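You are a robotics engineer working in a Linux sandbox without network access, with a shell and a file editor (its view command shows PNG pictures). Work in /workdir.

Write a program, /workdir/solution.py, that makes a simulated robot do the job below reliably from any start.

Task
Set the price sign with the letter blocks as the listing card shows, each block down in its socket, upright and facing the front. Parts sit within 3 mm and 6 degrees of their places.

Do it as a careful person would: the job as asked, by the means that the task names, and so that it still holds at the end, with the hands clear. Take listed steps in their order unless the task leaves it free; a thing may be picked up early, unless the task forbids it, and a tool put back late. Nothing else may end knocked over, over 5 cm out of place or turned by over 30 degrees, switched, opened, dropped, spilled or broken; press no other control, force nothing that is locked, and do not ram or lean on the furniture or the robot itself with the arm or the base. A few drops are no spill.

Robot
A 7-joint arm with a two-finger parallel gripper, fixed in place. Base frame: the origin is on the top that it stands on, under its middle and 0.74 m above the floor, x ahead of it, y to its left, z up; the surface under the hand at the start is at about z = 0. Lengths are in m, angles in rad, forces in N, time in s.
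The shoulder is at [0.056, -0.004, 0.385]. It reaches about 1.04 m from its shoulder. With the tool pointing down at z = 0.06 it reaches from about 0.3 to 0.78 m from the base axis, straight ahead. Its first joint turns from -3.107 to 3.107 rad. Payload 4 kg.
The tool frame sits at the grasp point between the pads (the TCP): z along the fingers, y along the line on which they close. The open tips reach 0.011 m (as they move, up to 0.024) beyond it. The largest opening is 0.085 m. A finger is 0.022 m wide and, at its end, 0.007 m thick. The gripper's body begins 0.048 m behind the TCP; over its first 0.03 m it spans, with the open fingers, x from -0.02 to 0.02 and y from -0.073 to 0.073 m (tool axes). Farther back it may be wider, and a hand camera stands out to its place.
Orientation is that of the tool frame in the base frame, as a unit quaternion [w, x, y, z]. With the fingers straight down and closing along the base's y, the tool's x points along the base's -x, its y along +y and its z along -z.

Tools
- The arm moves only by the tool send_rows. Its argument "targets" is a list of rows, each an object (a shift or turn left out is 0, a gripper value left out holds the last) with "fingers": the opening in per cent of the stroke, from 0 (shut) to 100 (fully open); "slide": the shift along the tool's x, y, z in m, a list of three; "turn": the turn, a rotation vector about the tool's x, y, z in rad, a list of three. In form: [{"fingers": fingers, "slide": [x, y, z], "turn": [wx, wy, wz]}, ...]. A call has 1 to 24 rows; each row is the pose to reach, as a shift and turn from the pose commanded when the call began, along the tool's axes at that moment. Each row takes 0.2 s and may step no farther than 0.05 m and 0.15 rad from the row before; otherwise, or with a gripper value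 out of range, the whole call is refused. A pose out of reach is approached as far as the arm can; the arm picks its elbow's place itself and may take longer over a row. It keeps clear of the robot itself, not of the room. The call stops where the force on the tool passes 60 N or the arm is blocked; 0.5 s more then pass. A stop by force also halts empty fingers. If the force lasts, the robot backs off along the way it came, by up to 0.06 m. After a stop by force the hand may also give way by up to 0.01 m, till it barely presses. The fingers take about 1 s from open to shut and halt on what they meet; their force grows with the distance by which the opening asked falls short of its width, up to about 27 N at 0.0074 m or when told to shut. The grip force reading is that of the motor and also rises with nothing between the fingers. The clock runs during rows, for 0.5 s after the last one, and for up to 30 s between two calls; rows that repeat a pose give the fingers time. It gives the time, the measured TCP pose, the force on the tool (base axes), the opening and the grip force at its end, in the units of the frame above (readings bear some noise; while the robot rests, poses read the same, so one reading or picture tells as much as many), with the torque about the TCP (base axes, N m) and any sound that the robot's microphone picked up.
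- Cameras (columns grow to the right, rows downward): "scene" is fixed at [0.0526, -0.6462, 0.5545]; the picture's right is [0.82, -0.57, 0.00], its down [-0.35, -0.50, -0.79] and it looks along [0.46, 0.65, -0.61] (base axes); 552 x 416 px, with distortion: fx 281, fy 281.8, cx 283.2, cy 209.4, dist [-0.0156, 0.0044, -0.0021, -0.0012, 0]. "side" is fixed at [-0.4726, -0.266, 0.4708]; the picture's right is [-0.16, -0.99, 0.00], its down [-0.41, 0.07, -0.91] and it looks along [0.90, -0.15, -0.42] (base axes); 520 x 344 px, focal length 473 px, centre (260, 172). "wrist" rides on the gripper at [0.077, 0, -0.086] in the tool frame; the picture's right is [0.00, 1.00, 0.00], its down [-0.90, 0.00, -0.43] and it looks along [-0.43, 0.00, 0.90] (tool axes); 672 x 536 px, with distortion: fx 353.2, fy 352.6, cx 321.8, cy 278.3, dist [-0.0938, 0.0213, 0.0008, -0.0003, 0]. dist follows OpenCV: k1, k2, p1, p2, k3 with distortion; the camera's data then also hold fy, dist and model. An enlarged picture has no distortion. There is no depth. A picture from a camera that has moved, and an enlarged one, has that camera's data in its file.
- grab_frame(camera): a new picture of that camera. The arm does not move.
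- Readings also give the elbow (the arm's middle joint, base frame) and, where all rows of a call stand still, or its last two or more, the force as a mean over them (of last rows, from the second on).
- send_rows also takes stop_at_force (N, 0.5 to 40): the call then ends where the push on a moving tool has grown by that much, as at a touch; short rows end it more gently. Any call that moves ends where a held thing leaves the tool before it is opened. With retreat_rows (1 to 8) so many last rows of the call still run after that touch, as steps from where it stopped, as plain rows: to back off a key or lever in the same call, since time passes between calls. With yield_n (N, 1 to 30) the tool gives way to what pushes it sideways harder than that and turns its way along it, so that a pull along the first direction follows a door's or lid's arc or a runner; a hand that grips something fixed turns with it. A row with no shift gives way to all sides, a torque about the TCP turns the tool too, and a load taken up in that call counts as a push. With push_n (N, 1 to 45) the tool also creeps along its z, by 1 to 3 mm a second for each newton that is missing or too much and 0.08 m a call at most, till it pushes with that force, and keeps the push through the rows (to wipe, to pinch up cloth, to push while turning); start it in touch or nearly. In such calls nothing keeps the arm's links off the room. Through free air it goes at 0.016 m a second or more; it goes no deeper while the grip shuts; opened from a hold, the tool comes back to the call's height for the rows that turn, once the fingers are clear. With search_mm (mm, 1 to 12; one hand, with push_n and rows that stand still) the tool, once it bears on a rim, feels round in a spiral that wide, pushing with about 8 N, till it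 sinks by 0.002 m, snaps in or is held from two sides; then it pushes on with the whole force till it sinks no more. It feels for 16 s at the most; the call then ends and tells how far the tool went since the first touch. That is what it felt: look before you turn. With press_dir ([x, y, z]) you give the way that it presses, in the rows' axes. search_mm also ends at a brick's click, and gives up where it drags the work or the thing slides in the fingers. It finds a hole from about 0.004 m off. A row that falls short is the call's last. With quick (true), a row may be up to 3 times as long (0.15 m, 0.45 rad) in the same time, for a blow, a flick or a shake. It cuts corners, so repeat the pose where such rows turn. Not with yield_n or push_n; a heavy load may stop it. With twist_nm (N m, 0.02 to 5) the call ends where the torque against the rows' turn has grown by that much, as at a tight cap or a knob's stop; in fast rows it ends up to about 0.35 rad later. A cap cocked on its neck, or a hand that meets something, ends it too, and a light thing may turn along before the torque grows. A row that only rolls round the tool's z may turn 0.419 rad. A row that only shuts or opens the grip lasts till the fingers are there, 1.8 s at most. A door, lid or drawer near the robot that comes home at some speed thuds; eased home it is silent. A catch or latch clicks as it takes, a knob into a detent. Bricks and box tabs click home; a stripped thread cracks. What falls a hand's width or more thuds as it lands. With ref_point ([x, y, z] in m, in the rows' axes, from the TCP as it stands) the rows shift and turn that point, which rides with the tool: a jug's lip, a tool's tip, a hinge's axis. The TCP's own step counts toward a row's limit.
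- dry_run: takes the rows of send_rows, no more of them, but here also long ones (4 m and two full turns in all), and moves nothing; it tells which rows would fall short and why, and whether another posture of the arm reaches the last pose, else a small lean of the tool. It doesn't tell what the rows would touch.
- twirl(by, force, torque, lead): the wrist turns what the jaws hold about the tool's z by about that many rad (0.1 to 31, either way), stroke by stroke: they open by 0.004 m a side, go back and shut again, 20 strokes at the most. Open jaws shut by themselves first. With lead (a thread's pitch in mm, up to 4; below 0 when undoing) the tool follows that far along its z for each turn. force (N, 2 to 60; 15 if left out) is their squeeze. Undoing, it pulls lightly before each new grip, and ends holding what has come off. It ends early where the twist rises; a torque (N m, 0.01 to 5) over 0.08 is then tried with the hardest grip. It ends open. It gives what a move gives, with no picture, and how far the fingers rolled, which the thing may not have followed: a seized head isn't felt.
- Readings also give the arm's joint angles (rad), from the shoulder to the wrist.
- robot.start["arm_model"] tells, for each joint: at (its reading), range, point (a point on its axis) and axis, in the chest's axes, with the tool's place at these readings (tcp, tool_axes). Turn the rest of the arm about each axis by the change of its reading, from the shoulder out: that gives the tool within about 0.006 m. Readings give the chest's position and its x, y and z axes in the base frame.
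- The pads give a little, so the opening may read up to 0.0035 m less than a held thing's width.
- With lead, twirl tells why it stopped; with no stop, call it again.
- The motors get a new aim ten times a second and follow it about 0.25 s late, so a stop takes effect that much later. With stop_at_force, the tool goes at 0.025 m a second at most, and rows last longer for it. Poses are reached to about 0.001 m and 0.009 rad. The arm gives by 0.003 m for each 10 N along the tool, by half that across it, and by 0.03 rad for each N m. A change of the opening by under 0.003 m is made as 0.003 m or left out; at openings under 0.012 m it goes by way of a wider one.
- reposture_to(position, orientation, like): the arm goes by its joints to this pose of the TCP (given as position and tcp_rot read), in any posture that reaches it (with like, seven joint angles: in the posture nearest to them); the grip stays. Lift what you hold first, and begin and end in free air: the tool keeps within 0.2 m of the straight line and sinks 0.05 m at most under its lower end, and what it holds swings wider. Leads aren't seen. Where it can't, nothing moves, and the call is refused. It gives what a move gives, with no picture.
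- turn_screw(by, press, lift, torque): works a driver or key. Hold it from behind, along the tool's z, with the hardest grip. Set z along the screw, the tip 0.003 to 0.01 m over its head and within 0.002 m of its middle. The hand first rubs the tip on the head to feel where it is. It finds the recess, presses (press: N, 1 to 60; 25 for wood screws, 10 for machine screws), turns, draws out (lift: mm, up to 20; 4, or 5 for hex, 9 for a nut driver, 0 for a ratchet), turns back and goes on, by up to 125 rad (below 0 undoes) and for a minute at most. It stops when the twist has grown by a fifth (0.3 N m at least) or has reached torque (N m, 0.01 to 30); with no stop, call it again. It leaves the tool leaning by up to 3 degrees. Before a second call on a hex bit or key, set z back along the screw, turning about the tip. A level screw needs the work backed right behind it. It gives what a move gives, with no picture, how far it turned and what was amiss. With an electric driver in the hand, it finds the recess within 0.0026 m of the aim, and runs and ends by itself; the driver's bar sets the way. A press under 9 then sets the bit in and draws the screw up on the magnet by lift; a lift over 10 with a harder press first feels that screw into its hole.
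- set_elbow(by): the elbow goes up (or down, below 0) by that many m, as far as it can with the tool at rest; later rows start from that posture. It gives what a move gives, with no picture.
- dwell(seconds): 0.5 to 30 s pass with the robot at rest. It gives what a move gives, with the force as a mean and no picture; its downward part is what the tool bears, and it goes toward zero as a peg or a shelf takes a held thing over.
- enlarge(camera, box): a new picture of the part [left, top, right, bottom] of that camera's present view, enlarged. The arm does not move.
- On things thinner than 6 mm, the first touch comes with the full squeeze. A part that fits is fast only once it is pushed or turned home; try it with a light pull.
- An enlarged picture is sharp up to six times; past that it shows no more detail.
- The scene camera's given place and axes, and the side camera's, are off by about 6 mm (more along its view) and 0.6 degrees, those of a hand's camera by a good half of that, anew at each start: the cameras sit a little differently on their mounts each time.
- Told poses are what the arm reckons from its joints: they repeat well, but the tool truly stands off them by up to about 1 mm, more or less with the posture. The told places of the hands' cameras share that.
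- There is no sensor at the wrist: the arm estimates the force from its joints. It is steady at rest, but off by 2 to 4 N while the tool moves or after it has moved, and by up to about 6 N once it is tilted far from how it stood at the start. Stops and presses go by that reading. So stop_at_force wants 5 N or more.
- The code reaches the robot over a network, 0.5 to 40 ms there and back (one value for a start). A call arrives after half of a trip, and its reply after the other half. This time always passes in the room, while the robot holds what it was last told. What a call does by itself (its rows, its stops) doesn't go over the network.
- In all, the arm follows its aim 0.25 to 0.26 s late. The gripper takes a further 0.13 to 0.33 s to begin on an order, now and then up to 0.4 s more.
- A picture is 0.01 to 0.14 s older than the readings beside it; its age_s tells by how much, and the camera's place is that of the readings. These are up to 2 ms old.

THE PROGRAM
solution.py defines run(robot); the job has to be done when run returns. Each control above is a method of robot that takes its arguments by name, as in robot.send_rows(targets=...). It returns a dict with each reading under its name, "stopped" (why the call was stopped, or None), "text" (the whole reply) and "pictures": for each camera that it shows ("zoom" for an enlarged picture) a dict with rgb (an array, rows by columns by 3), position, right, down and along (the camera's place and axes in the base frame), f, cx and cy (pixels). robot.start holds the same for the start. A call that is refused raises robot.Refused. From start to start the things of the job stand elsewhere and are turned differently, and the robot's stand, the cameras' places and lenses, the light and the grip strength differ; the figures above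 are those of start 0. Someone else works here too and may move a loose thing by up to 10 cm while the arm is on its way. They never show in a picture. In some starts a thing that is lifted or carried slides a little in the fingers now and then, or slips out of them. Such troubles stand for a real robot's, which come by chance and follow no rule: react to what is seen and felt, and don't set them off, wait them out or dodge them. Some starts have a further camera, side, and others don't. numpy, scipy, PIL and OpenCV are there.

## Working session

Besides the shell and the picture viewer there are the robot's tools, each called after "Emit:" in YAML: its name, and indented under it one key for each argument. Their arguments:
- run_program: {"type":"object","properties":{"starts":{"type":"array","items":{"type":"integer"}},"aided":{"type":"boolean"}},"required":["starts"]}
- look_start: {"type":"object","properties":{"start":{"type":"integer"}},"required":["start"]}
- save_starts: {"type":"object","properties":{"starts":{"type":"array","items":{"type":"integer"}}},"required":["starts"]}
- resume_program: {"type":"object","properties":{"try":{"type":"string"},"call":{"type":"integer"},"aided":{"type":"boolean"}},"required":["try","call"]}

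Start 0 reads:
clock: 0.0
position: [0.3487, -0.3661, 0.2716]
tcp_rot: [0.001, 0.0, 1.0, -0.001]
wrist_force: [0.0, 0.0, 0.0]
wrist_torque: [0.0, 0.0, 0.0]
opening: 0.0851
grip_force: 0.0
joint angles: [-0.855, 0.501, 0.075, 1.651, -0.044, 0.99, -2.197]
elbow: [0.1891, -0.1558, 0.7537]
chest position: [0.0, 0.0, 0.385]
chest axes: [[1.0, 0.0, 0.0], [0.0, 1.0, 0.0], [0.0, 0.0, 1.0]]
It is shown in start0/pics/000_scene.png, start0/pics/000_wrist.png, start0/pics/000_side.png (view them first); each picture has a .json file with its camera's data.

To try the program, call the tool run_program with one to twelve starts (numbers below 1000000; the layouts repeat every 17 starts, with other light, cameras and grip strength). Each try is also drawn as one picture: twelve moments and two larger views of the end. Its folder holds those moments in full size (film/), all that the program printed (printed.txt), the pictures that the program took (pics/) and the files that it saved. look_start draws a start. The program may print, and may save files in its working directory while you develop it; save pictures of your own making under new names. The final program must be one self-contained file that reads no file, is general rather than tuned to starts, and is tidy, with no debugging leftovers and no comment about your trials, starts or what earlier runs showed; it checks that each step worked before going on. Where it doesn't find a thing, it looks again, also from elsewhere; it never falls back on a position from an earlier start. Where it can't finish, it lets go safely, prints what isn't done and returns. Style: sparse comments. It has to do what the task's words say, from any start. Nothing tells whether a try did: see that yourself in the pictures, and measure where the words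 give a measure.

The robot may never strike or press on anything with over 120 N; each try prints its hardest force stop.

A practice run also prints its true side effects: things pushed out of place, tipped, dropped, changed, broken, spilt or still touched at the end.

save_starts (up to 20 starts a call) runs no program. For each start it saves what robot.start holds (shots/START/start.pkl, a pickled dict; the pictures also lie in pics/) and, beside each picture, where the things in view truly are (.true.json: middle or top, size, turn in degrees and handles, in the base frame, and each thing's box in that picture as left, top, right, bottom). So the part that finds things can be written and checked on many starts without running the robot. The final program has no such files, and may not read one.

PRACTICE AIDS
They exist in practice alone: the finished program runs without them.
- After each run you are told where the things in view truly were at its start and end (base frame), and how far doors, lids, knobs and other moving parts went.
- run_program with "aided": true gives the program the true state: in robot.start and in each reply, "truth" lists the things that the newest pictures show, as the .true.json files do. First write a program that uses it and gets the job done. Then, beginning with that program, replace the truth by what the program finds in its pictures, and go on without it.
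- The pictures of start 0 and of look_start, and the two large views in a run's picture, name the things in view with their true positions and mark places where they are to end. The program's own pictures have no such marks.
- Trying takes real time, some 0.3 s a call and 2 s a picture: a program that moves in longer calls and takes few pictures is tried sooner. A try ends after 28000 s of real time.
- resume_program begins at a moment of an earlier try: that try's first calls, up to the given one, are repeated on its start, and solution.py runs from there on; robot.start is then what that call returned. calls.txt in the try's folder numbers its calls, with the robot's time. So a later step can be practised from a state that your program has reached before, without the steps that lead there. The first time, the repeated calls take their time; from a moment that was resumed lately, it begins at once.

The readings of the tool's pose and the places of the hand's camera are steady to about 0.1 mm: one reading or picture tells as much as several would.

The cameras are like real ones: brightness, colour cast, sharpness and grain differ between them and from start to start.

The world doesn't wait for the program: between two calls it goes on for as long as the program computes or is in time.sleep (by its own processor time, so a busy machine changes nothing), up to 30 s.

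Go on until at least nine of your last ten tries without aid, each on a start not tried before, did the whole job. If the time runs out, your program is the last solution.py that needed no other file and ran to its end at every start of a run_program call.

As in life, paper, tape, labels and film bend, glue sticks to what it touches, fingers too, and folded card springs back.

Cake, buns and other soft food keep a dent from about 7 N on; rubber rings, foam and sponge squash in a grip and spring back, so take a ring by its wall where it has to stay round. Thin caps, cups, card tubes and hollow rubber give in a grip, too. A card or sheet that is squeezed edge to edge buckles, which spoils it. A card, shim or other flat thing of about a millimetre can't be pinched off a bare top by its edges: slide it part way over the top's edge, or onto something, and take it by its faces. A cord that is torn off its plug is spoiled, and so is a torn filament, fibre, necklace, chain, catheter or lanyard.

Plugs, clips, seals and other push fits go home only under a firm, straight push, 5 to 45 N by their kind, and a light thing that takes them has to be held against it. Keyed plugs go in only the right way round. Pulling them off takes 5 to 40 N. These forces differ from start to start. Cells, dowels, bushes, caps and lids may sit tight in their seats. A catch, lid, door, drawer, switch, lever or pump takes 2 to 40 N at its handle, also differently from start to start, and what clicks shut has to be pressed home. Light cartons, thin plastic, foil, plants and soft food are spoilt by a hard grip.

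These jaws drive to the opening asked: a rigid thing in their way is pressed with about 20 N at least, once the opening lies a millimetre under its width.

View /workdir/start0/pics/000_scene.png

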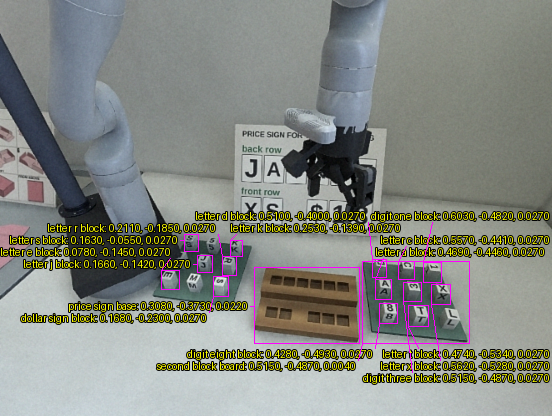

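View /workdir/start0/pics/000_wrist.png

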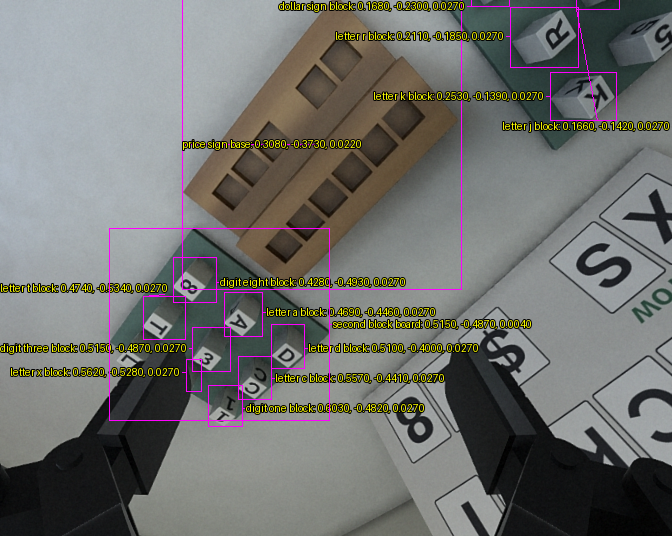

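View /workdir/start0/pics/000_side.png

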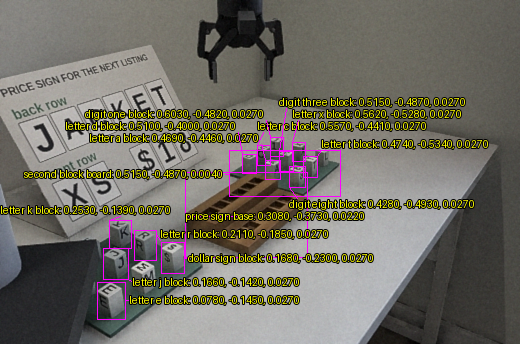

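```bash
cd /workdir; ls -laR . | head -50; for f in start0/pics/*.json; do echo $f; cat $f; echo; done; nproc; free -g; python3 -c "import cv2, scipy, numpy, PIL, sys; print(cv2.__version__, scipy.__version__, numpy.__version__, PIL.__version__, sys.version)"
```

```text
.:
total 16
drwxr-xr-x  4 agent agent 4096 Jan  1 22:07 .
drwxr-xr-x 22 root  root  4096 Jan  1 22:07 ..
drwxr-xr-x  2 agent agent 4096 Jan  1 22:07 pics
drwxr-xr-x  3 agent agent 4096 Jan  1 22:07 start0

./pics:
total 8
drwxr-xr-x 2 agent agent 4096 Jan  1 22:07 .
drwxr-xr-x 4 agent agent 4096 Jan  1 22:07 ..

./start0:
total 12
drwxr-xr-x 3 agent agent 4096 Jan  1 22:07 .
drwxr-xr-x 4 agent agent 4096 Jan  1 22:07 ..
drwxr-xr-x 2 agent agent 4096 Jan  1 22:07 pics

./start0/pics:
total 1188
drwxr-xr-x 2 agent agent   4096 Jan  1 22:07 .
drwxr-xr-x 3 agent agent   4096 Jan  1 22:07 ..
-rw-r--r-- 1 agent agent    278 Jan  1  1970 000_scene.json
-rw-r--r-- 1 agent agent 363622 Jan  1  1970 000_scene.png
-rw-r--r-- 1 agent agent    199 Jan  1  1970 000_side.json
-rw-r--r-- 1 agent agent 302924 Jan  1  1970 000_side.png
-rw-r--r-- 1 agent agent    273 Jan  1  1970 000_wrist.json
-rw-r--r-- 1 agent agent 525976 Jan  1  1970 000_wrist.png
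start0/pics/000_scene.json
{"position": [0.0526, -0.6462, 0.5545], "right": [0.819, -0.5737, 0.0], "down": [-0.3486, -0.4976, -0.7943], "along": [0.4557, 0.6505, -0.6076], "f": 281.0, "cx": 283.2, "cy": 209.4, "fy": 281.8, "dist": [-0.0156, 0.0044, -0.0021, -0.0012, 0], "model": "radial", "age_s": 0.051}
start0/pics/000_side.json
{"position": [-0.4726, -0.266, 0.4708], "right": [-0.1598, -0.9871, 0.0], "down": [-0.4137, 0.067, -0.9079], "along": [0.8963, -0.1451, -0.4191], "f": 472.6, "cx": 260.0, "cy": 172.0, "age_s": 0.046}
start0/pics/000_wrist.json
{"position": [0.272, -0.3664, 0.3579], "right": [0.0002, 1.0, -0.003], "down": [0.9015, 0.0012, 0.4327], "along": [0.4327, -0.0027, -0.9015], "f": 353.2, "cx": 321.8, "cy": 278.3, "fy": 352.6, "dist": [-0.0938, 0.0213, 0.0008, -0.0003, 0], "model": "radial", "age_s": 0.05}
2
               total        used        free      shared  buff/cache   available
Mem:               3           0           3           0           0           3
Swap:              0           0           0
4.12.0 1.16.1 2.3.5 12.3.0 3.13.15 (main, Aug  5 2026, 12:25:43) [GCC 15.3.0]
```

Emit:
save_starts:
  starts: [0,1,2,3,4,5,6,7,8,9,10,11,12,13,14,15,16]

```text
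shots/0: start.pkl, pics/000_scene.true.json, pics/000_wrist.true.json, pics/000_side.true.json
shots/1: start.pkl, pics/000_scene.true.json, pics/000_wrist.true.json, pics/000_side.true.json
start 2: the simulator could not run this start; take another
shots/3: start.pkl, pics/000_scene.true.json, pics/000_wrist.true.json, pics/000_side.true.json
shots/4: start.pkl, pics/000_scene.true.json, pics/000_wrist.true.json, pics/000_side.true.json
shots/5: start.pkl, pics/000_scene.true.json, pics/000_wrist.true.json, pics/000_side.true.json
shots/6: start.pkl, pics/000_scene.true.json, pics/000_wrist.true.json, pics/000_side.true.json
shots/7: start.pkl, pics/000_scene.true.json, pics/000_wrist.true.json, pics/000_side.true.json
shots/8: start.pkl, pics/000_scene.true.json, pics/000_wrist.true.json, pics/000_side.true.json
shots/9: start.pkl, pics/000_scene.true.json, pics/000_wrist.true.json, pics/000_side.true.json
start 10: the simulator could not run this start; take another
shots/11: start.pkl, pics/000_scene.true.json, pics/000_wrist.true.json, pics/000_side.true.json
shots/12: start.pkl, pics/000_scene.true.json, pics/000_wrist.true.json, pics/000_side.true.json
shots/13: start.pkl, pics/000_scene.true.json, pics/000_wrist.true.json, pics/000_side.true.json
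shots/14: start.pkl, pics/000_scene.true.json, pics/000_wrist.true.json, pics/000_side.true.json
shots/15: start.pkl, pics/000_scene.true.json, pics/000_wrist.true.json, pics/000_side.true.json
shots/16: start.pkl, pics/000_scene.true.json, pics/000_wrist.true.json, pics/000_side.true.json
```

```bash
cd /workdir; ls -la shots/0 shots/0/pics; cat shots/0/pics/000_scene.true.json; echo; python3 -c "
import pickle
s=pickle.load(open('shots/0/start.pkl','rb'))
for k,v in s.items():
    if k=='pictures':
        for c,p in v.items(): print(c,{a:(b.shape if hasattr(b,'shape') else b) for a,b in p.items()})
    else: print(k,':',v)
"
```

```text
shots/0:
total 2268
drwxr-xr-x  3 agent agent    4096 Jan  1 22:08 .
drwxr-xr-x 17 agent agent    4096 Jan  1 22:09 ..
drwxr-xr-x  2 agent agent    4096 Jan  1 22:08 pics
-rw-r--r--  1 agent agent 2309400 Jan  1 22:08 start.pkl

shots/0/pics:
total 1180
drwxr-xr-x 2 agent agent   4096 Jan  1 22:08 .
drwxr-xr-x 3 agent agent   4096 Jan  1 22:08 ..
-rw-r--r-- 1 agent agent    278 Jan  1  1970 000_scene.json
-rw-r--r-- 1 agent agent 356496 Jan  1  1970 000_scene.png
-rw-r--r-- 1 agent agent   2866 Jan  1  1970 000_scene.true.json
-rw-r--r-- 1 agent agent    199 Jan  1  1970 000_side.json
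-rw-r--r-- 1 agent agent 291555 Jan  1  1970 000_side.png
-rw-r--r-- 1 agent agent   2836 Jan  1  1970 000_side.true.json
-rw-r--r-- 1 agent agent    273 Jan  1  1970 000_wrist.json
-rw-r--r-- 1 agent agent 517196 Jan  1  1970 000_wrist.png
-rw-r--r-- 1 agent agent   2798 Jan  1  1970 000_wrist.true.json
{"time_s": 0.0, "things": [{"name": "price sign base", "centre": [0.308, -0.373, 0.022], "size": [0.21, 0.136, 0.044], "yaw": -42.0, "tilt": 0, "foot_top_z": [0.0, 0.044], "box": [254, 267, 359, 343]}, {"name": "letter j block", "centre": [0.166, -0.142, 0.027], "size": [0.024, 0.024, 0.038], "yaw": -39.0, "tilt": 0, "foot_top_z": [0.008, 0.046], "box": [197, 255, 212, 272]}, {"name": "letter a block", "centre": [0.469, -0.446, 0.027], "size": [0.024, 0.024, 0.038], "yaw": -43.0, "tilt": 0, "foot_top_z": [0.008, 0.046], "box": [375, 279, 391, 299]}, {"name": "letter c block", "centre": [0.557, -0.441, 0.027], "size": [0.024, 0.024, 0.038], "yaw": -131.0, "tilt": 0, "foot_top_z": [0.008, 0.046], "box": [398, 261, 414, 279]}, {"name": "letter k block", "centre": [0.253, -0.139, 0.027], "size": [0.024, 0.024, 0.038], "yaw": -42.0, "tilt": 0, "foot_top_z": [0.008, 0.046], "box": [230, 240, 242, 256]}, {"name": "letter e block", "centre": [0.078, -0.145, 0.027], "size": [0.024, 0.024, 0.038], "yaw": -133.0, "tilt": 0, "foot_top_z": [0.008, 0.046], "box": [161, 270, 179, 289]}, {"name": "letter t block", "centre": [0.474, -0.534, 0.027], "size": [0.024, 0.024, 0.038], "yaw": -41.0, "tilt": 0, "foot_top_z": [0.008, 0.046], "box": [408, 305, 428, 326]}, {"name": "letter x block", "centre": [0.562, -0.528, 0.027], "size": [0.024, 0.024, 0.038], "yaw": -43.0, "tilt": 0, "foot_top_z": [0.008, 0.046], "box": [431, 284, 450, 304]}, {"name": "letter s block", "centre": [0.163, -0.055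, 0.027], "size": [0.024, 0.024, 0.038], "yaw": -45.0, "tilt": 0, "foot_top_z": [0.008, 0.046], "box": [184, 234, 198, 251]}, {"name": "dollar sign block", "centre": [0.168, -0.23, 0.027], "size": [0.024, 0.024, 0.038], "yaw": -134.0, "tilt": 0, "foot_top_z": [0.008, 0.046], "box": [213, 276, 228, 296]}, {"name": "digit one block", "centre": [0.603, -0.482, 0.027], "size": [0.024, 0.024, 0.038], "yaw": -133.0, "tilt": 0, "foot_top_z": [0.008, 0.046], "box": [423, 262, 441, 282]}, {"name": "digit eight block", "centre": [0.428, -0.493, 0.027], "size": [0.024, 0.024, 0.038], "yaw": -43.0, "tilt": 0, "foot_top_z": [0.008, 0.046], "box": [379, 303, 397, 323]}, {"name": "letter d block", "centre": [0.51, -0.4, 0.027], "size": [0.024, 0.024, 0.038], "yaw": 47.0, "tilt": 0, "foot_top_z": [0.008, 0.046], "box": [372, 259, 386, 277]}, {"name": "digit three block", "centre": [0.515, -0.487, 0.027], "size": [0.024, 0.024, 0.038], "yaw": 51.0, "tilt": 0, "foot_top_z": [0.008, 0.046], "box": [403, 282, 421, 301]}, {"name": "letter r block", "centre": [0.211, -0.185, 0.027], "size": [0.024, 0.024, 0.038], "yaw": -135.0, "tilt": 0, "foot_top_z": [0.008, 0.046], "box": [222, 256, 236, 275]}, {"name": "second block board", "centre": [0.515, -0.487, 0.004], "size": [0.19, 0.19, 0.008], "yaw": -42.0, "tilt": 0, "foot_top_z": [0.0, 0.008], "box": [362, 261, 469, 343]}]}
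stopped : None
text : clock: 0.0
position: [0.3487, -0.3661, 0.2716]
tcp_rot: [0.001, 0.0, 1.0, -0.001]
wrist_force: [0.0, 0.0, 0.0]
wrist_torque: [0.0, 0.0, 0.0]
opening: 0.0851
grip_force: 0.0
joint angles: [-0.855, 0.501, 0.075, 1.651, -0.044, 0.99, -2.197]
elbow: [0.1891, -0.1558, 0.7537]
chest position: [0.0, 0.0, 0.385]
chest axes: [[1.0, 0.0, 0.0], [0.0, 1.0, 0.0], [0.0, 0.0, 1.0]]
clock : 0.0
position : [0.3487, -0.3661, 0.2716]
tcp_rot : [0.001, 0.0, 1.0, -0.001]
wrist_force : [0.0, 0.0, 0.0]
wrist_torque : [0.0, 0.0, 0.0]
opening : 0.0851
grip_force : 0.0
joint angles : [-0.855, 0.501, 0.075, 1.651, -0.044, 0.99, -2.197]
elbow : [0.1891, -0.1558, 0.7537]
chest position : [0.0, 0.0, 0.385]
chest axes : [[1.0, 0.0, 0.0], [0.0, 1.0, 0.0], [0.0, 0.0, 1.0]]
scene {'position': (3,), 'right': (3,), 'down': (3,), 'along': (3,), 'f': 281.0, 'cx': 283.2, 'cy': 209.4, 'fy': 281.8, 'dist': (5,), 'model': 'radial', 'age_s': 0.051, 'rgb': (416, 552, 3)}
wrist {'position': (3,), 'right': (3,), 'down': (3,), 'along': (3,), 'f': 353.2, 'cx': 321.8, 'cy': 278.3, 'fy': 352.6, 'dist': (5,), 'model': 'radial', 'age_s': 0.05, 'rgb': (536, 672, 3)}
side {'position': (3,), 'right': (3,), 'down': (3,), 'along': (3,), 'f': 472.6, 'cx': 260.0, 'cy': 172.0, 'age_s': 0.046, 'rgb': (344, 520, 3)}
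arm_model : {'at': [-0.85504, 0.50126, 0.07575, 1.65038, -0.04416, 0.98943, -2.1965], 'range': [[-3.05433, 3.05433], [-2.19911, 2.19911], [-3.05433, 3.05433], [0.03491, 2.53073], [-3.05433, 3.05433], [-2.04204, 2.04204], [-3.05433, 3.05433]], 'point': [[0.06, 0.0, -0.1283], [0.0559, -0.0035, 0.0], [0.1175, -0.084, 0.1845], [0.1889, -0.1564, 0.3688], [0.2961, -0.294, 0.2545], [0.3481, -0.3658, 0.1965], [0.3485, -0.3659, 0.029]], 'axis': [[0.0, 0.0, 1.0], [0.7546, 0.6562, 0.0], [-0.3154, 0.3626, -0.8769], [0.796, 0.6042, -0.0364], [-0.4899, 0.6784, 0.5475], [0.8109, 0.5852, 0.0005], [-0.0016, 0.0013, 1.0]], 'slides': [False, False, False, False, False, False, False], 'tcp': [0.3488, -0.3661, -0.113], 'tool_axes': [[-1.0, 0.0006, -0.0016], [0.0006, 1.0, -0.0013], [0.0016, -0.0013, -1.0]]}
```

```bash
cd /workdir; mkdir -p dev view; cat > dev/mont.py <<'E'
import sys,pickle,cv2,numpy as np,glob,os
def mont(ims,cols,labels=None):
    h=max(i.shape[0] for i in ims);w=max(i.shape[1] for i in ims)
    rows=(len(ims)+cols-1)//cols
    out=np.zeros((h*rows,w*cols,3),np.uint8)
    for k,i in enumerate(ims):
        if i.ndim==2: i=np.dstack([i]*3)
        r,c=divmod(k,cols); out[r*h:r*h+i.shape[0],c*w:c*w+i.shape[1]]=i
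        if labels: cv2.putText(out,str(labels[k]),(c*w+3,r*h+14),0,0.5,(255,255,0),1)
    return out
def save(p,im): cv2.imwrite(p,im[...,::-1] if im.ndim==3 else im)
if __name__=='__main__':
    ss=sorted(int(os.path.basename(d)) for d in glob.glob('shots/*'))
    S={s:pickle.load(open(f'shots/{s}/start.pkl','rb')) for s in ss}
    for s in ss: print(s,list(S[s]['pictures']),S[s]['position'],S[s]['tcp_rot'],S[s]['pictures']['scene']['position'],S[s]['pictures']['wrist']['f'],S[s]['pictures']['wrist']['rgb'].shape,S[s]['pictures']['scene']['rgb'].shape)
    for cam in['scene','wrist']:
        for k in range(0,len(ss),6):
            save(f'view/m_{cam}_{k//6}.png',mont([S[s]['pictures'][cam]['rgb'] for s in ss[k:k+6]],3,ss[k:k+6]))
E
python3 dev/mont.py; ls view
```

```text
0 ['scene', 'wrist', 'side'] [0.3487, -0.3661, 0.2716] [0.001, 0.0, 1.0, -0.001] [ 0.0526 -0.6462  0.5545] 353.2 (536, 672, 3) (416, 552, 3)
1 ['scene', 'wrist', 'side'] [0.5425, -0.0327, 0.2672] [0.001, 0.001, 1.0, 0.0] [ 0.0527 -0.4968  0.714 ] 353.2 (536, 672, 3) (416, 552, 3)
3 ['scene', 'wrist', 'side'] [0.4995, -0.2143, 0.305] [0.001, -0.001, 1.0, 0.0] [ 0.223  -0.4958  0.5554] 353.2 (536, 672, 3) (416, 552, 3)
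4 ['scene', 'wrist', 'side'] [0.5587, 0.0447, 0.2686] [0.001, 0.001, 1.0, 0.0] [ 0.0532 -0.6472  0.714 ] 353.2 (536, 672, 3) (416, 552, 3)
5 ['scene', 'wrist', 'side'] [0.5257, -0.1371, 0.2558] [0.0, 0.0, 1.0, 0.0] [ 0.0512 -0.4953  0.5548] 353.2 (536, 672, 3) (416, 552, 3)
6 ['scene', 'wrist', 'side'] [0.4498, 0.0958, 0.3596] [0.0, 0.001, 1.0, 0.0] [ 0.2192 -0.6458  0.7141] 353.2 (536, 672, 3) (416, 552, 3)
7 ['scene', 'wrist', 'side'] [0.4831, 0.2181, 0.3362] [0.0, -0.001, 1.0, 0.0] [ 0.2208 -0.4963  0.7136] 353.2 (536, 672, 3) (416, 552, 3)
8 ['scene', 'wrist', 'side'] [0.5085, 0.2854, 0.2836] [0.001, 0.0, 1.0, 0.0] [ 0.2222 -0.6466  0.7139] 353.2 (536, 672, 3) (416, 552, 3)
9 ['scene', 'wrist', 'side'] [0.5027, 0.2058, 0.3545] [0.0, 0.0, 1.0, 0.0] [ 0.2204 -0.645   0.7151] 353.2 (536, 672, 3) (416, 552, 3)
11 ['scene', 'wrist', 'side'] [0.3704, 0.3334, 0.3559] [0.0, 0.0, 1.0, 0.0] [ 0.2218 -0.6458  0.7145] 353.2 (536, 672, 3) (416, 552, 3)
12 ['scene', 'wrist', 'side'] [0.4587, 0.291, 0.2523] [0.0, 0.001, 1.0, 0.0] [ 0.0522 -0.496   0.5544] 353.2 (536, 672, 3) (416, 552, 3)
13 ['scene', 'wrist', 'side'] [0.5162, 0.0587, 0.2686] [0.0, 0.0, 1.0, 0.0] [ 0.4009 -0.6448  0.7156] 353.2 (536, 672, 3) (416, 552, 3)
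14 ['scene', 'wrist', 'side'] [0.3853, -0.3443, 0.2511] [0.0, 0.001, 1.0, 0.0] [ 0.0518 -0.498   0.7129] 353.2 (536, 672, 3) (416, 552, 3)
15 ['scene', 'wrist', 'side'] [0.5417, -0.0436, 0.2662] [0.0, 0.0, 1.0, 0.0] [ 0.3993 -0.6445  0.7162] 353.2 (536, 672, 3) (416, 552, 3)
16 ['scene', 'wrist', 'side'] [0.4751, 0.1776, 0.2537] [0.0, 0.0, 1.0, 0.0] [ 0.2235 -0.6465  0.7148] 353.2 (536, 672, 3) (416, 552, 3)
m_scene_0.png
m_scene_1.png
m_scene_2.png
m_wrist_0.png
m_wrist_1.png
m_wrist_2.png
```

View /workdir/view/m_scene_0.png

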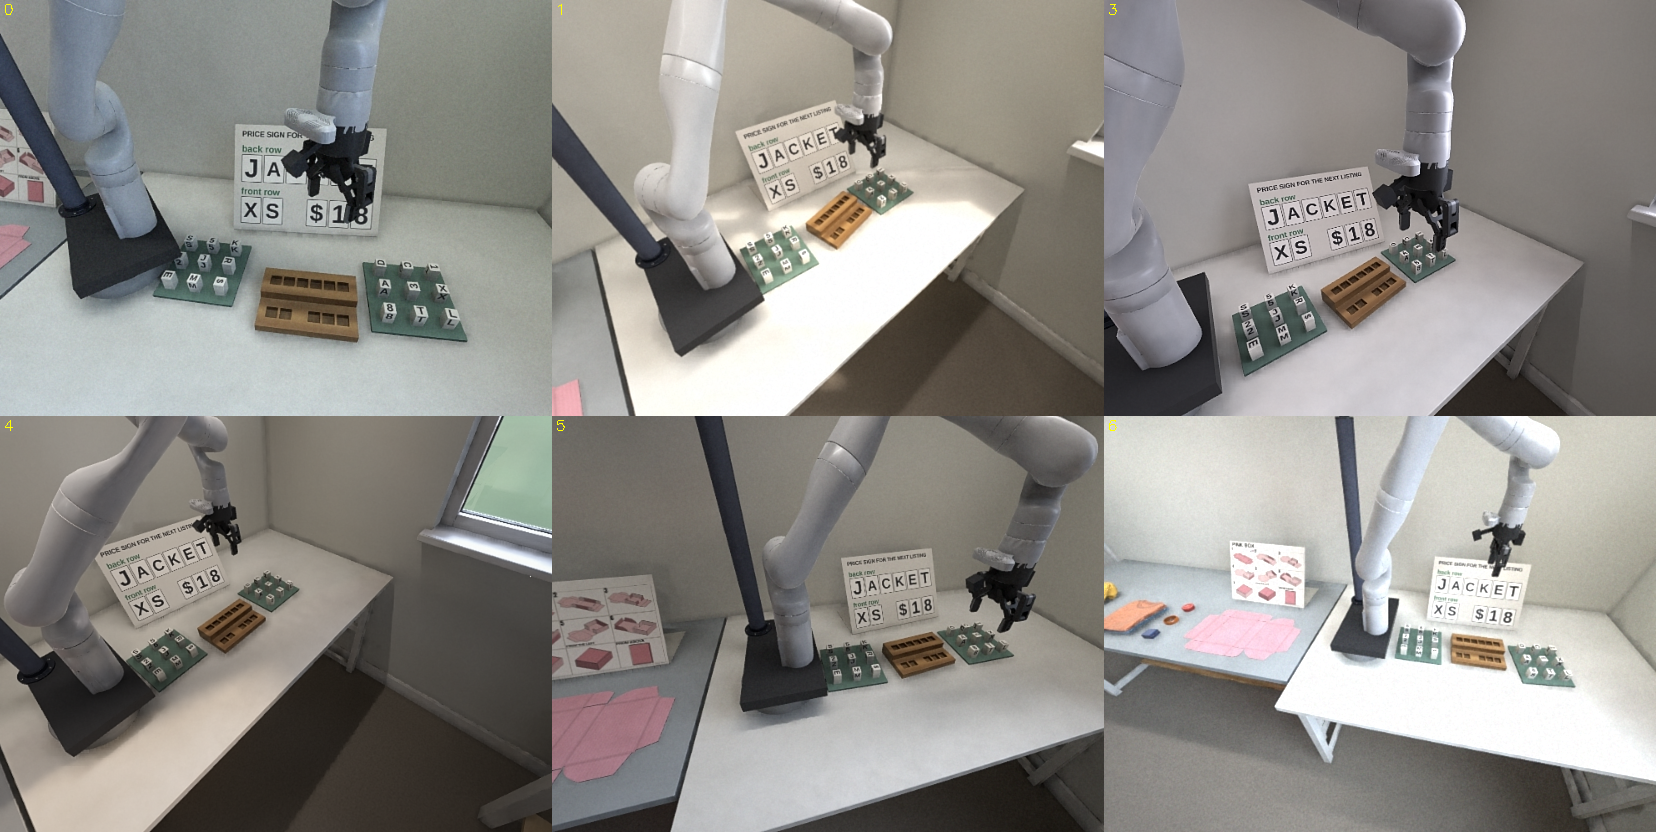

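View /workdir/view/m_wrist_0.png

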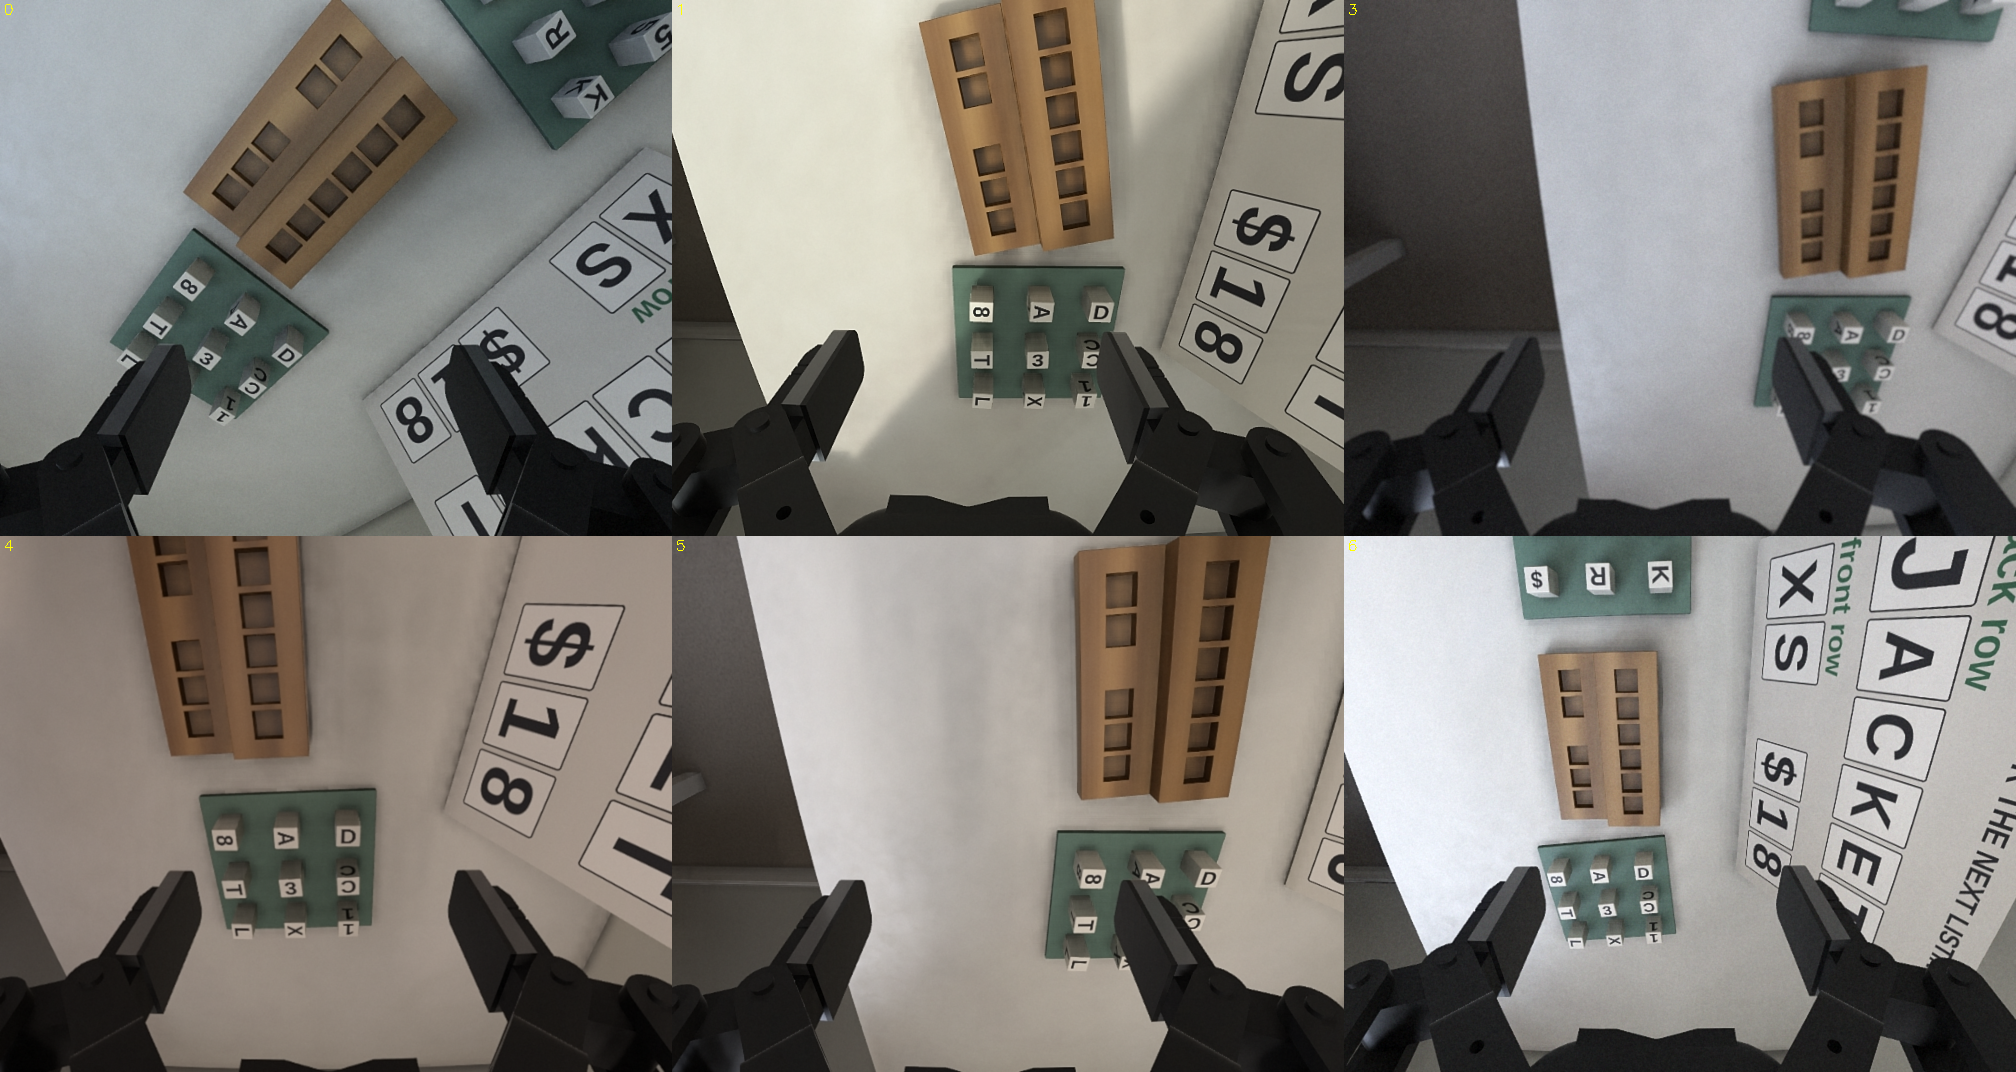

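View /workdir/view/m_scene_1.png

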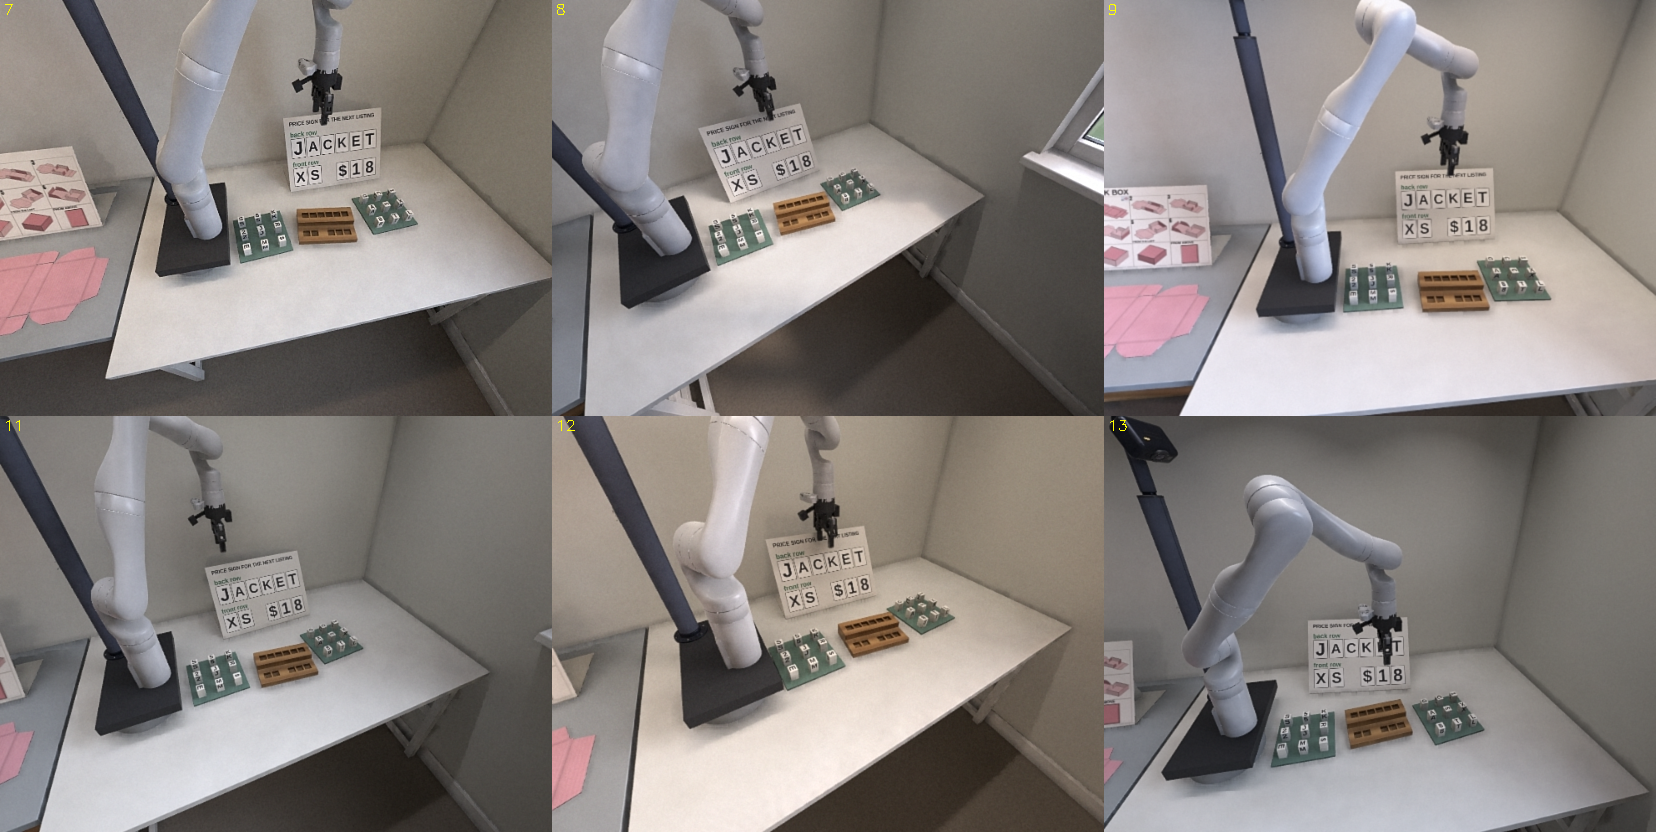

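View /workdir/view/m_wrist_1.png

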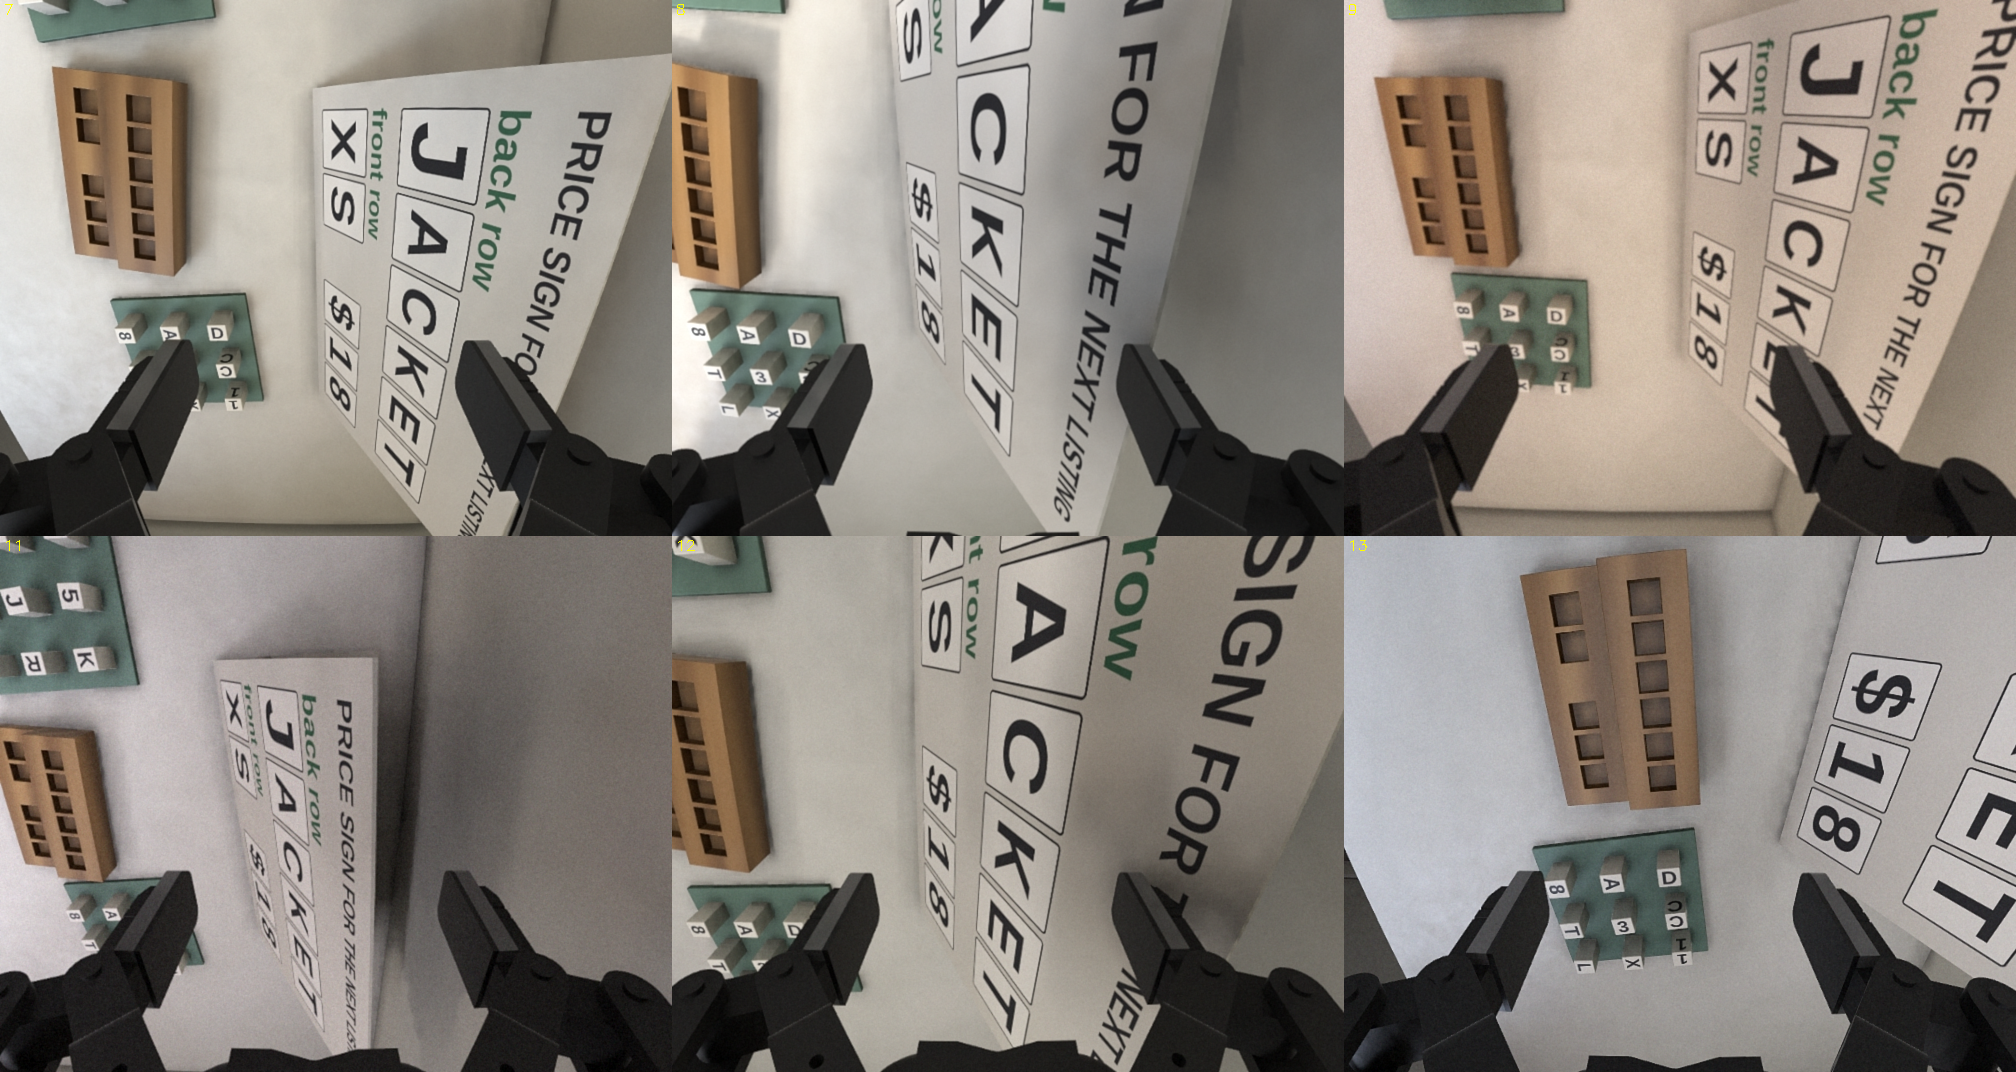

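Emit:
look_start:
  start: 6

```text
clock: 0.0
position: [0.4498, 0.0958, 0.3596]
tcp_rot: [0.0, 0.001, 1.0, 0.0]
wrist_force: [0.0, 0.0, 0.0]
wrist_torque: [0.0, 0.0, 0.0]
opening: 0.0852
grip_force: 0.0
joint angles: [-0.332, 0.368, -0.78, 1.679, 0.274, 1.208, 2.627]
elbow: [0.1969, -0.0551, 0.7791]
chest position: [0.0, 0.0, 0.3846]
chest axes: [[1.0, -0.0004, 0.0], [0.0004, 1.0, 0.0], [0.0, 0.0, 1.0]]
pictures: runs/002_start6/pics/000_scene.png, runs/002_start6/pics/000_wrist.png, runs/002_start6/pics/000_side.png
```

View /workdir/runs/002_start6/pics/000_wrist.png

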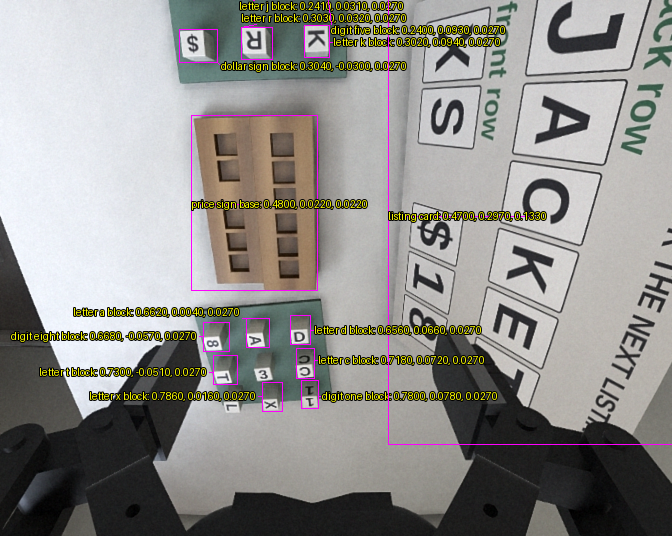

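```bash
cd /workdir; python3 - <<'E'
import pickle,sys
sys.path.insert(0,'dev')
from mont import *
ss=sorted(int(os.path.basename(d)) for d in glob.glob('shots/*'))
S={s:pickle.load(open(f'shots/{s}/start.pkl','rb')) for s in ss}
save('view/m_side.png',mont([S[s]['pictures']['side']['rgb'] for s in ss[:12]],4,ss))
for s in ss:
    w=S[s]['pictures']['wrist']
    print(s,S[s]['pictures']['side']['position'],w['position']-S[s]['position'],w['along'],w['f'],w['cx'],w['cy'],w['dist'],S[s]['joint angles'], S[s]['arm_model']['point'][0],S[s]['chest position'])
E
```

```text
0 [-0.4726 -0.266   0.4708] [-0.0767 -0.0003  0.0863] [ 0.4327 -0.0027 -0.9015] 353.2 321.8 278.3 [-0.0938  0.0213  0.0008 -0.0003  0.    ] [-0.855, 0.501, 0.075, 1.651, -0.044, 0.99, -2.197] [0.06, 0.0, -0.1283] [0.0, 0.0, 0.385]
1 [ 1.1432 -0.4478  0.4723] [-0.0767 -0.0001  0.0865] [ 0.432  -0.0027 -0.9019] 353.2 321.8 278.3 [-0.0938  0.0213  0.0008 -0.0003  0.    ] [0.433, 0.642, 0.815, 1.613, -0.508, 1.11, -2.63] [0.06, 0.0, -0.1283] [0.0001, 0.0, 0.3846]
3 [-0.3605 -0.6893  0.6618] [-0.0767 -0.0007  0.0865] [ 4.321e-01  3.000e-04 -9.018e-01] 353.2 321.8 278.3 [-0.0938  0.0213  0.0008 -0.0003  0.    ] [-0.14, 0.536, 0.501, 1.525, -0.274, 1.147, -2.447] [0.06, 0.0, -0.1283] [-0.0, 0.0001, 0.3848]
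4 [ 1.1388 -0.4796  0.3823] [-0.0768 -0.0006  0.0863] [ 4.321e-01 -7.000e-04 -9.018e-01] 353.2 321.8 278.3 [-0.0938  0.0213  0.0008 -0.0003  0.    ] [-0.463, 0.812, -1.019, 1.503, 0.714, 1.23, 2.48] [0.06, 0.0, -0.1283] [0.0, 0.0, 0.3848]
5 [-0.1354 -0.5521  0.3949] [-0.0768 -0.0003  0.0865] [ 4.309e-01 -1.000e-04 -9.023e-01] 353.2 321.8 278.3 [-0.0938  0.0213  0.0008 -0.0003  0.    ] [0.176, 0.646, 0.75, 1.62, -0.485, 1.072, -2.431] [0.06, 0.0, -0.1283] [-0.0001, 0.0, 0.3848]
6 [ 1.0908 -0.5061  0.4989] [-0.0766 -0.0004  0.0866] [ 4.291e-01 -7.000e-04 -9.032e-01] 353.2 321.8 278.3 [-0.0938  0.0213  0.0008 -0.0003  0.    ] [-0.332, 0.368, -0.78, 1.679, 0.274, 1.208, 2.627] [0.06, 0.0, -0.1283] [0.0, 0.0, 0.3846]
7 [ 1.1184 -0.5214  0.4459] [-0.0767 -0.0007  0.0863] [ 4.310e-01 -4.000e-04 -9.024e-01] 353.2 321.8 278.3 [-0.0938  0.0213  0.0008 -0.0003  0.    ] [0.096, 0.527, -0.602, 1.484, 0.309, 1.225, 2.403] [0.06, 0.0, -0.1283] [0.0001, 0.0001, 0.3848]
8 [ 1.1331 -0.4749  0.3999] [-0.0767 -0.0004  0.0864] [ 0.4313  0.0014 -0.9022] 353.2 321.8 278.3 [-0.0938  0.0213  0.0008 -0.0003  0.    ] [0.386, 0.651, -0.316, 1.374, 0.209, 1.148, 2.417] [0.06, 0.0, -0.1283] [0.0001, -0.0001, 0.3849]
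9 [ 1.1404 -0.4324  0.4953] [-0.0765 -0.0003  0.0864] [ 4.302e-01 -7.000e-04 -9.028e-01] 353.2 321.8 278.3 [-0.0938  0.0213  0.0008 -0.0003  0.    ] [0.042, 0.552, -0.653, 1.401, 0.337, 1.302, 2.428] [0.06, 0.0, -0.1283] [0.0, 0.0001, 0.3848]
11 [ 1.1197 -0.5174  0.3376] [-0.0767 -0.0005  0.0867] [ 0.4291 -0.0015 -0.9033] 353.2 321.8 278.3 [-0.0938  0.0213  0.0008 -0.0003  0.    ] [0.728, 0.398, -0.131, 1.527, 0.054, 1.222, 2.274] [0.06, 0.0, -0.1283] [-0.0, 0.0, 0.3849]
12 [ 1.1019 -0.5388  0.3574] [-0.0765 -0.0004  0.0865] [ 0.4298 -0.0017 -0.9029] 353.2 321.8 278.3 [-0.0938  0.0213  0.0008 -0.0003  0.    ] [0.469, 0.602, -0.253, 1.566, 0.169, 0.995, 2.37] [0.06, 0.0, -0.1283] [0.0, 0.0001, 0.3847]
13 [ 1.1026 -0.5461  0.3743] [-0.0767 -0.0004  0.0862] [ 0.4306 -0.0012 -0.9026] 353.2 321.8 278.3 [-0.0938  0.0213  0.0008 -0.0003  0.    ] [-0.508, 0.77, -1.098, 1.648, 0.731, 1.19, 2.377] [0.06, 0.0, -0.1283] [0.0001, 0.0001, 0.3848]
14 [ 1.1128 -0.5629  0.436 ] [-0.0765 -0.0004  0.0864] [ 0.4296  0.0015 -0.903 ] 353.2 321.8 278.3 [-0.0938  0.0213  0.0008 -0.0003  0.    ] [-0.752, 0.545, 0.098, 1.651, -0.061, 0.948, -2.271] [0.06, 0.0, -0.1283] [0.0, -0.0001, 0.3848]
15 [-0.1577 -0.52    0.3966] [-0.0768 -0.0003  0.0866] [ 4.309e-01  2.000e-04 -9.024e-01] 353.2 321.8 278.3 [-0.0938  0.0213  0.0008 -0.0003  0.    ] [0.407, 0.642, 0.808, 1.613, -0.506, 1.107, -2.608] [0.06, 0.0, -0.1283] [-0.0002, -0.0001, 0.3848]
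16 [-0.1616 -0.514   0.4244] [-0.0763 -0.0005  0.0866] [ 0.4308 -0.0013 -0.9025] 353.2 321.8 278.3 [-0.0938  0.0213  0.0008 -0.0003  0.    ] [0.007, 0.583, -0.6, 1.707, 0.386, 0.974, 2.391] [0.06, 0.0, -0.1283] [-0.0001, 0.0001, 0.3848]
```

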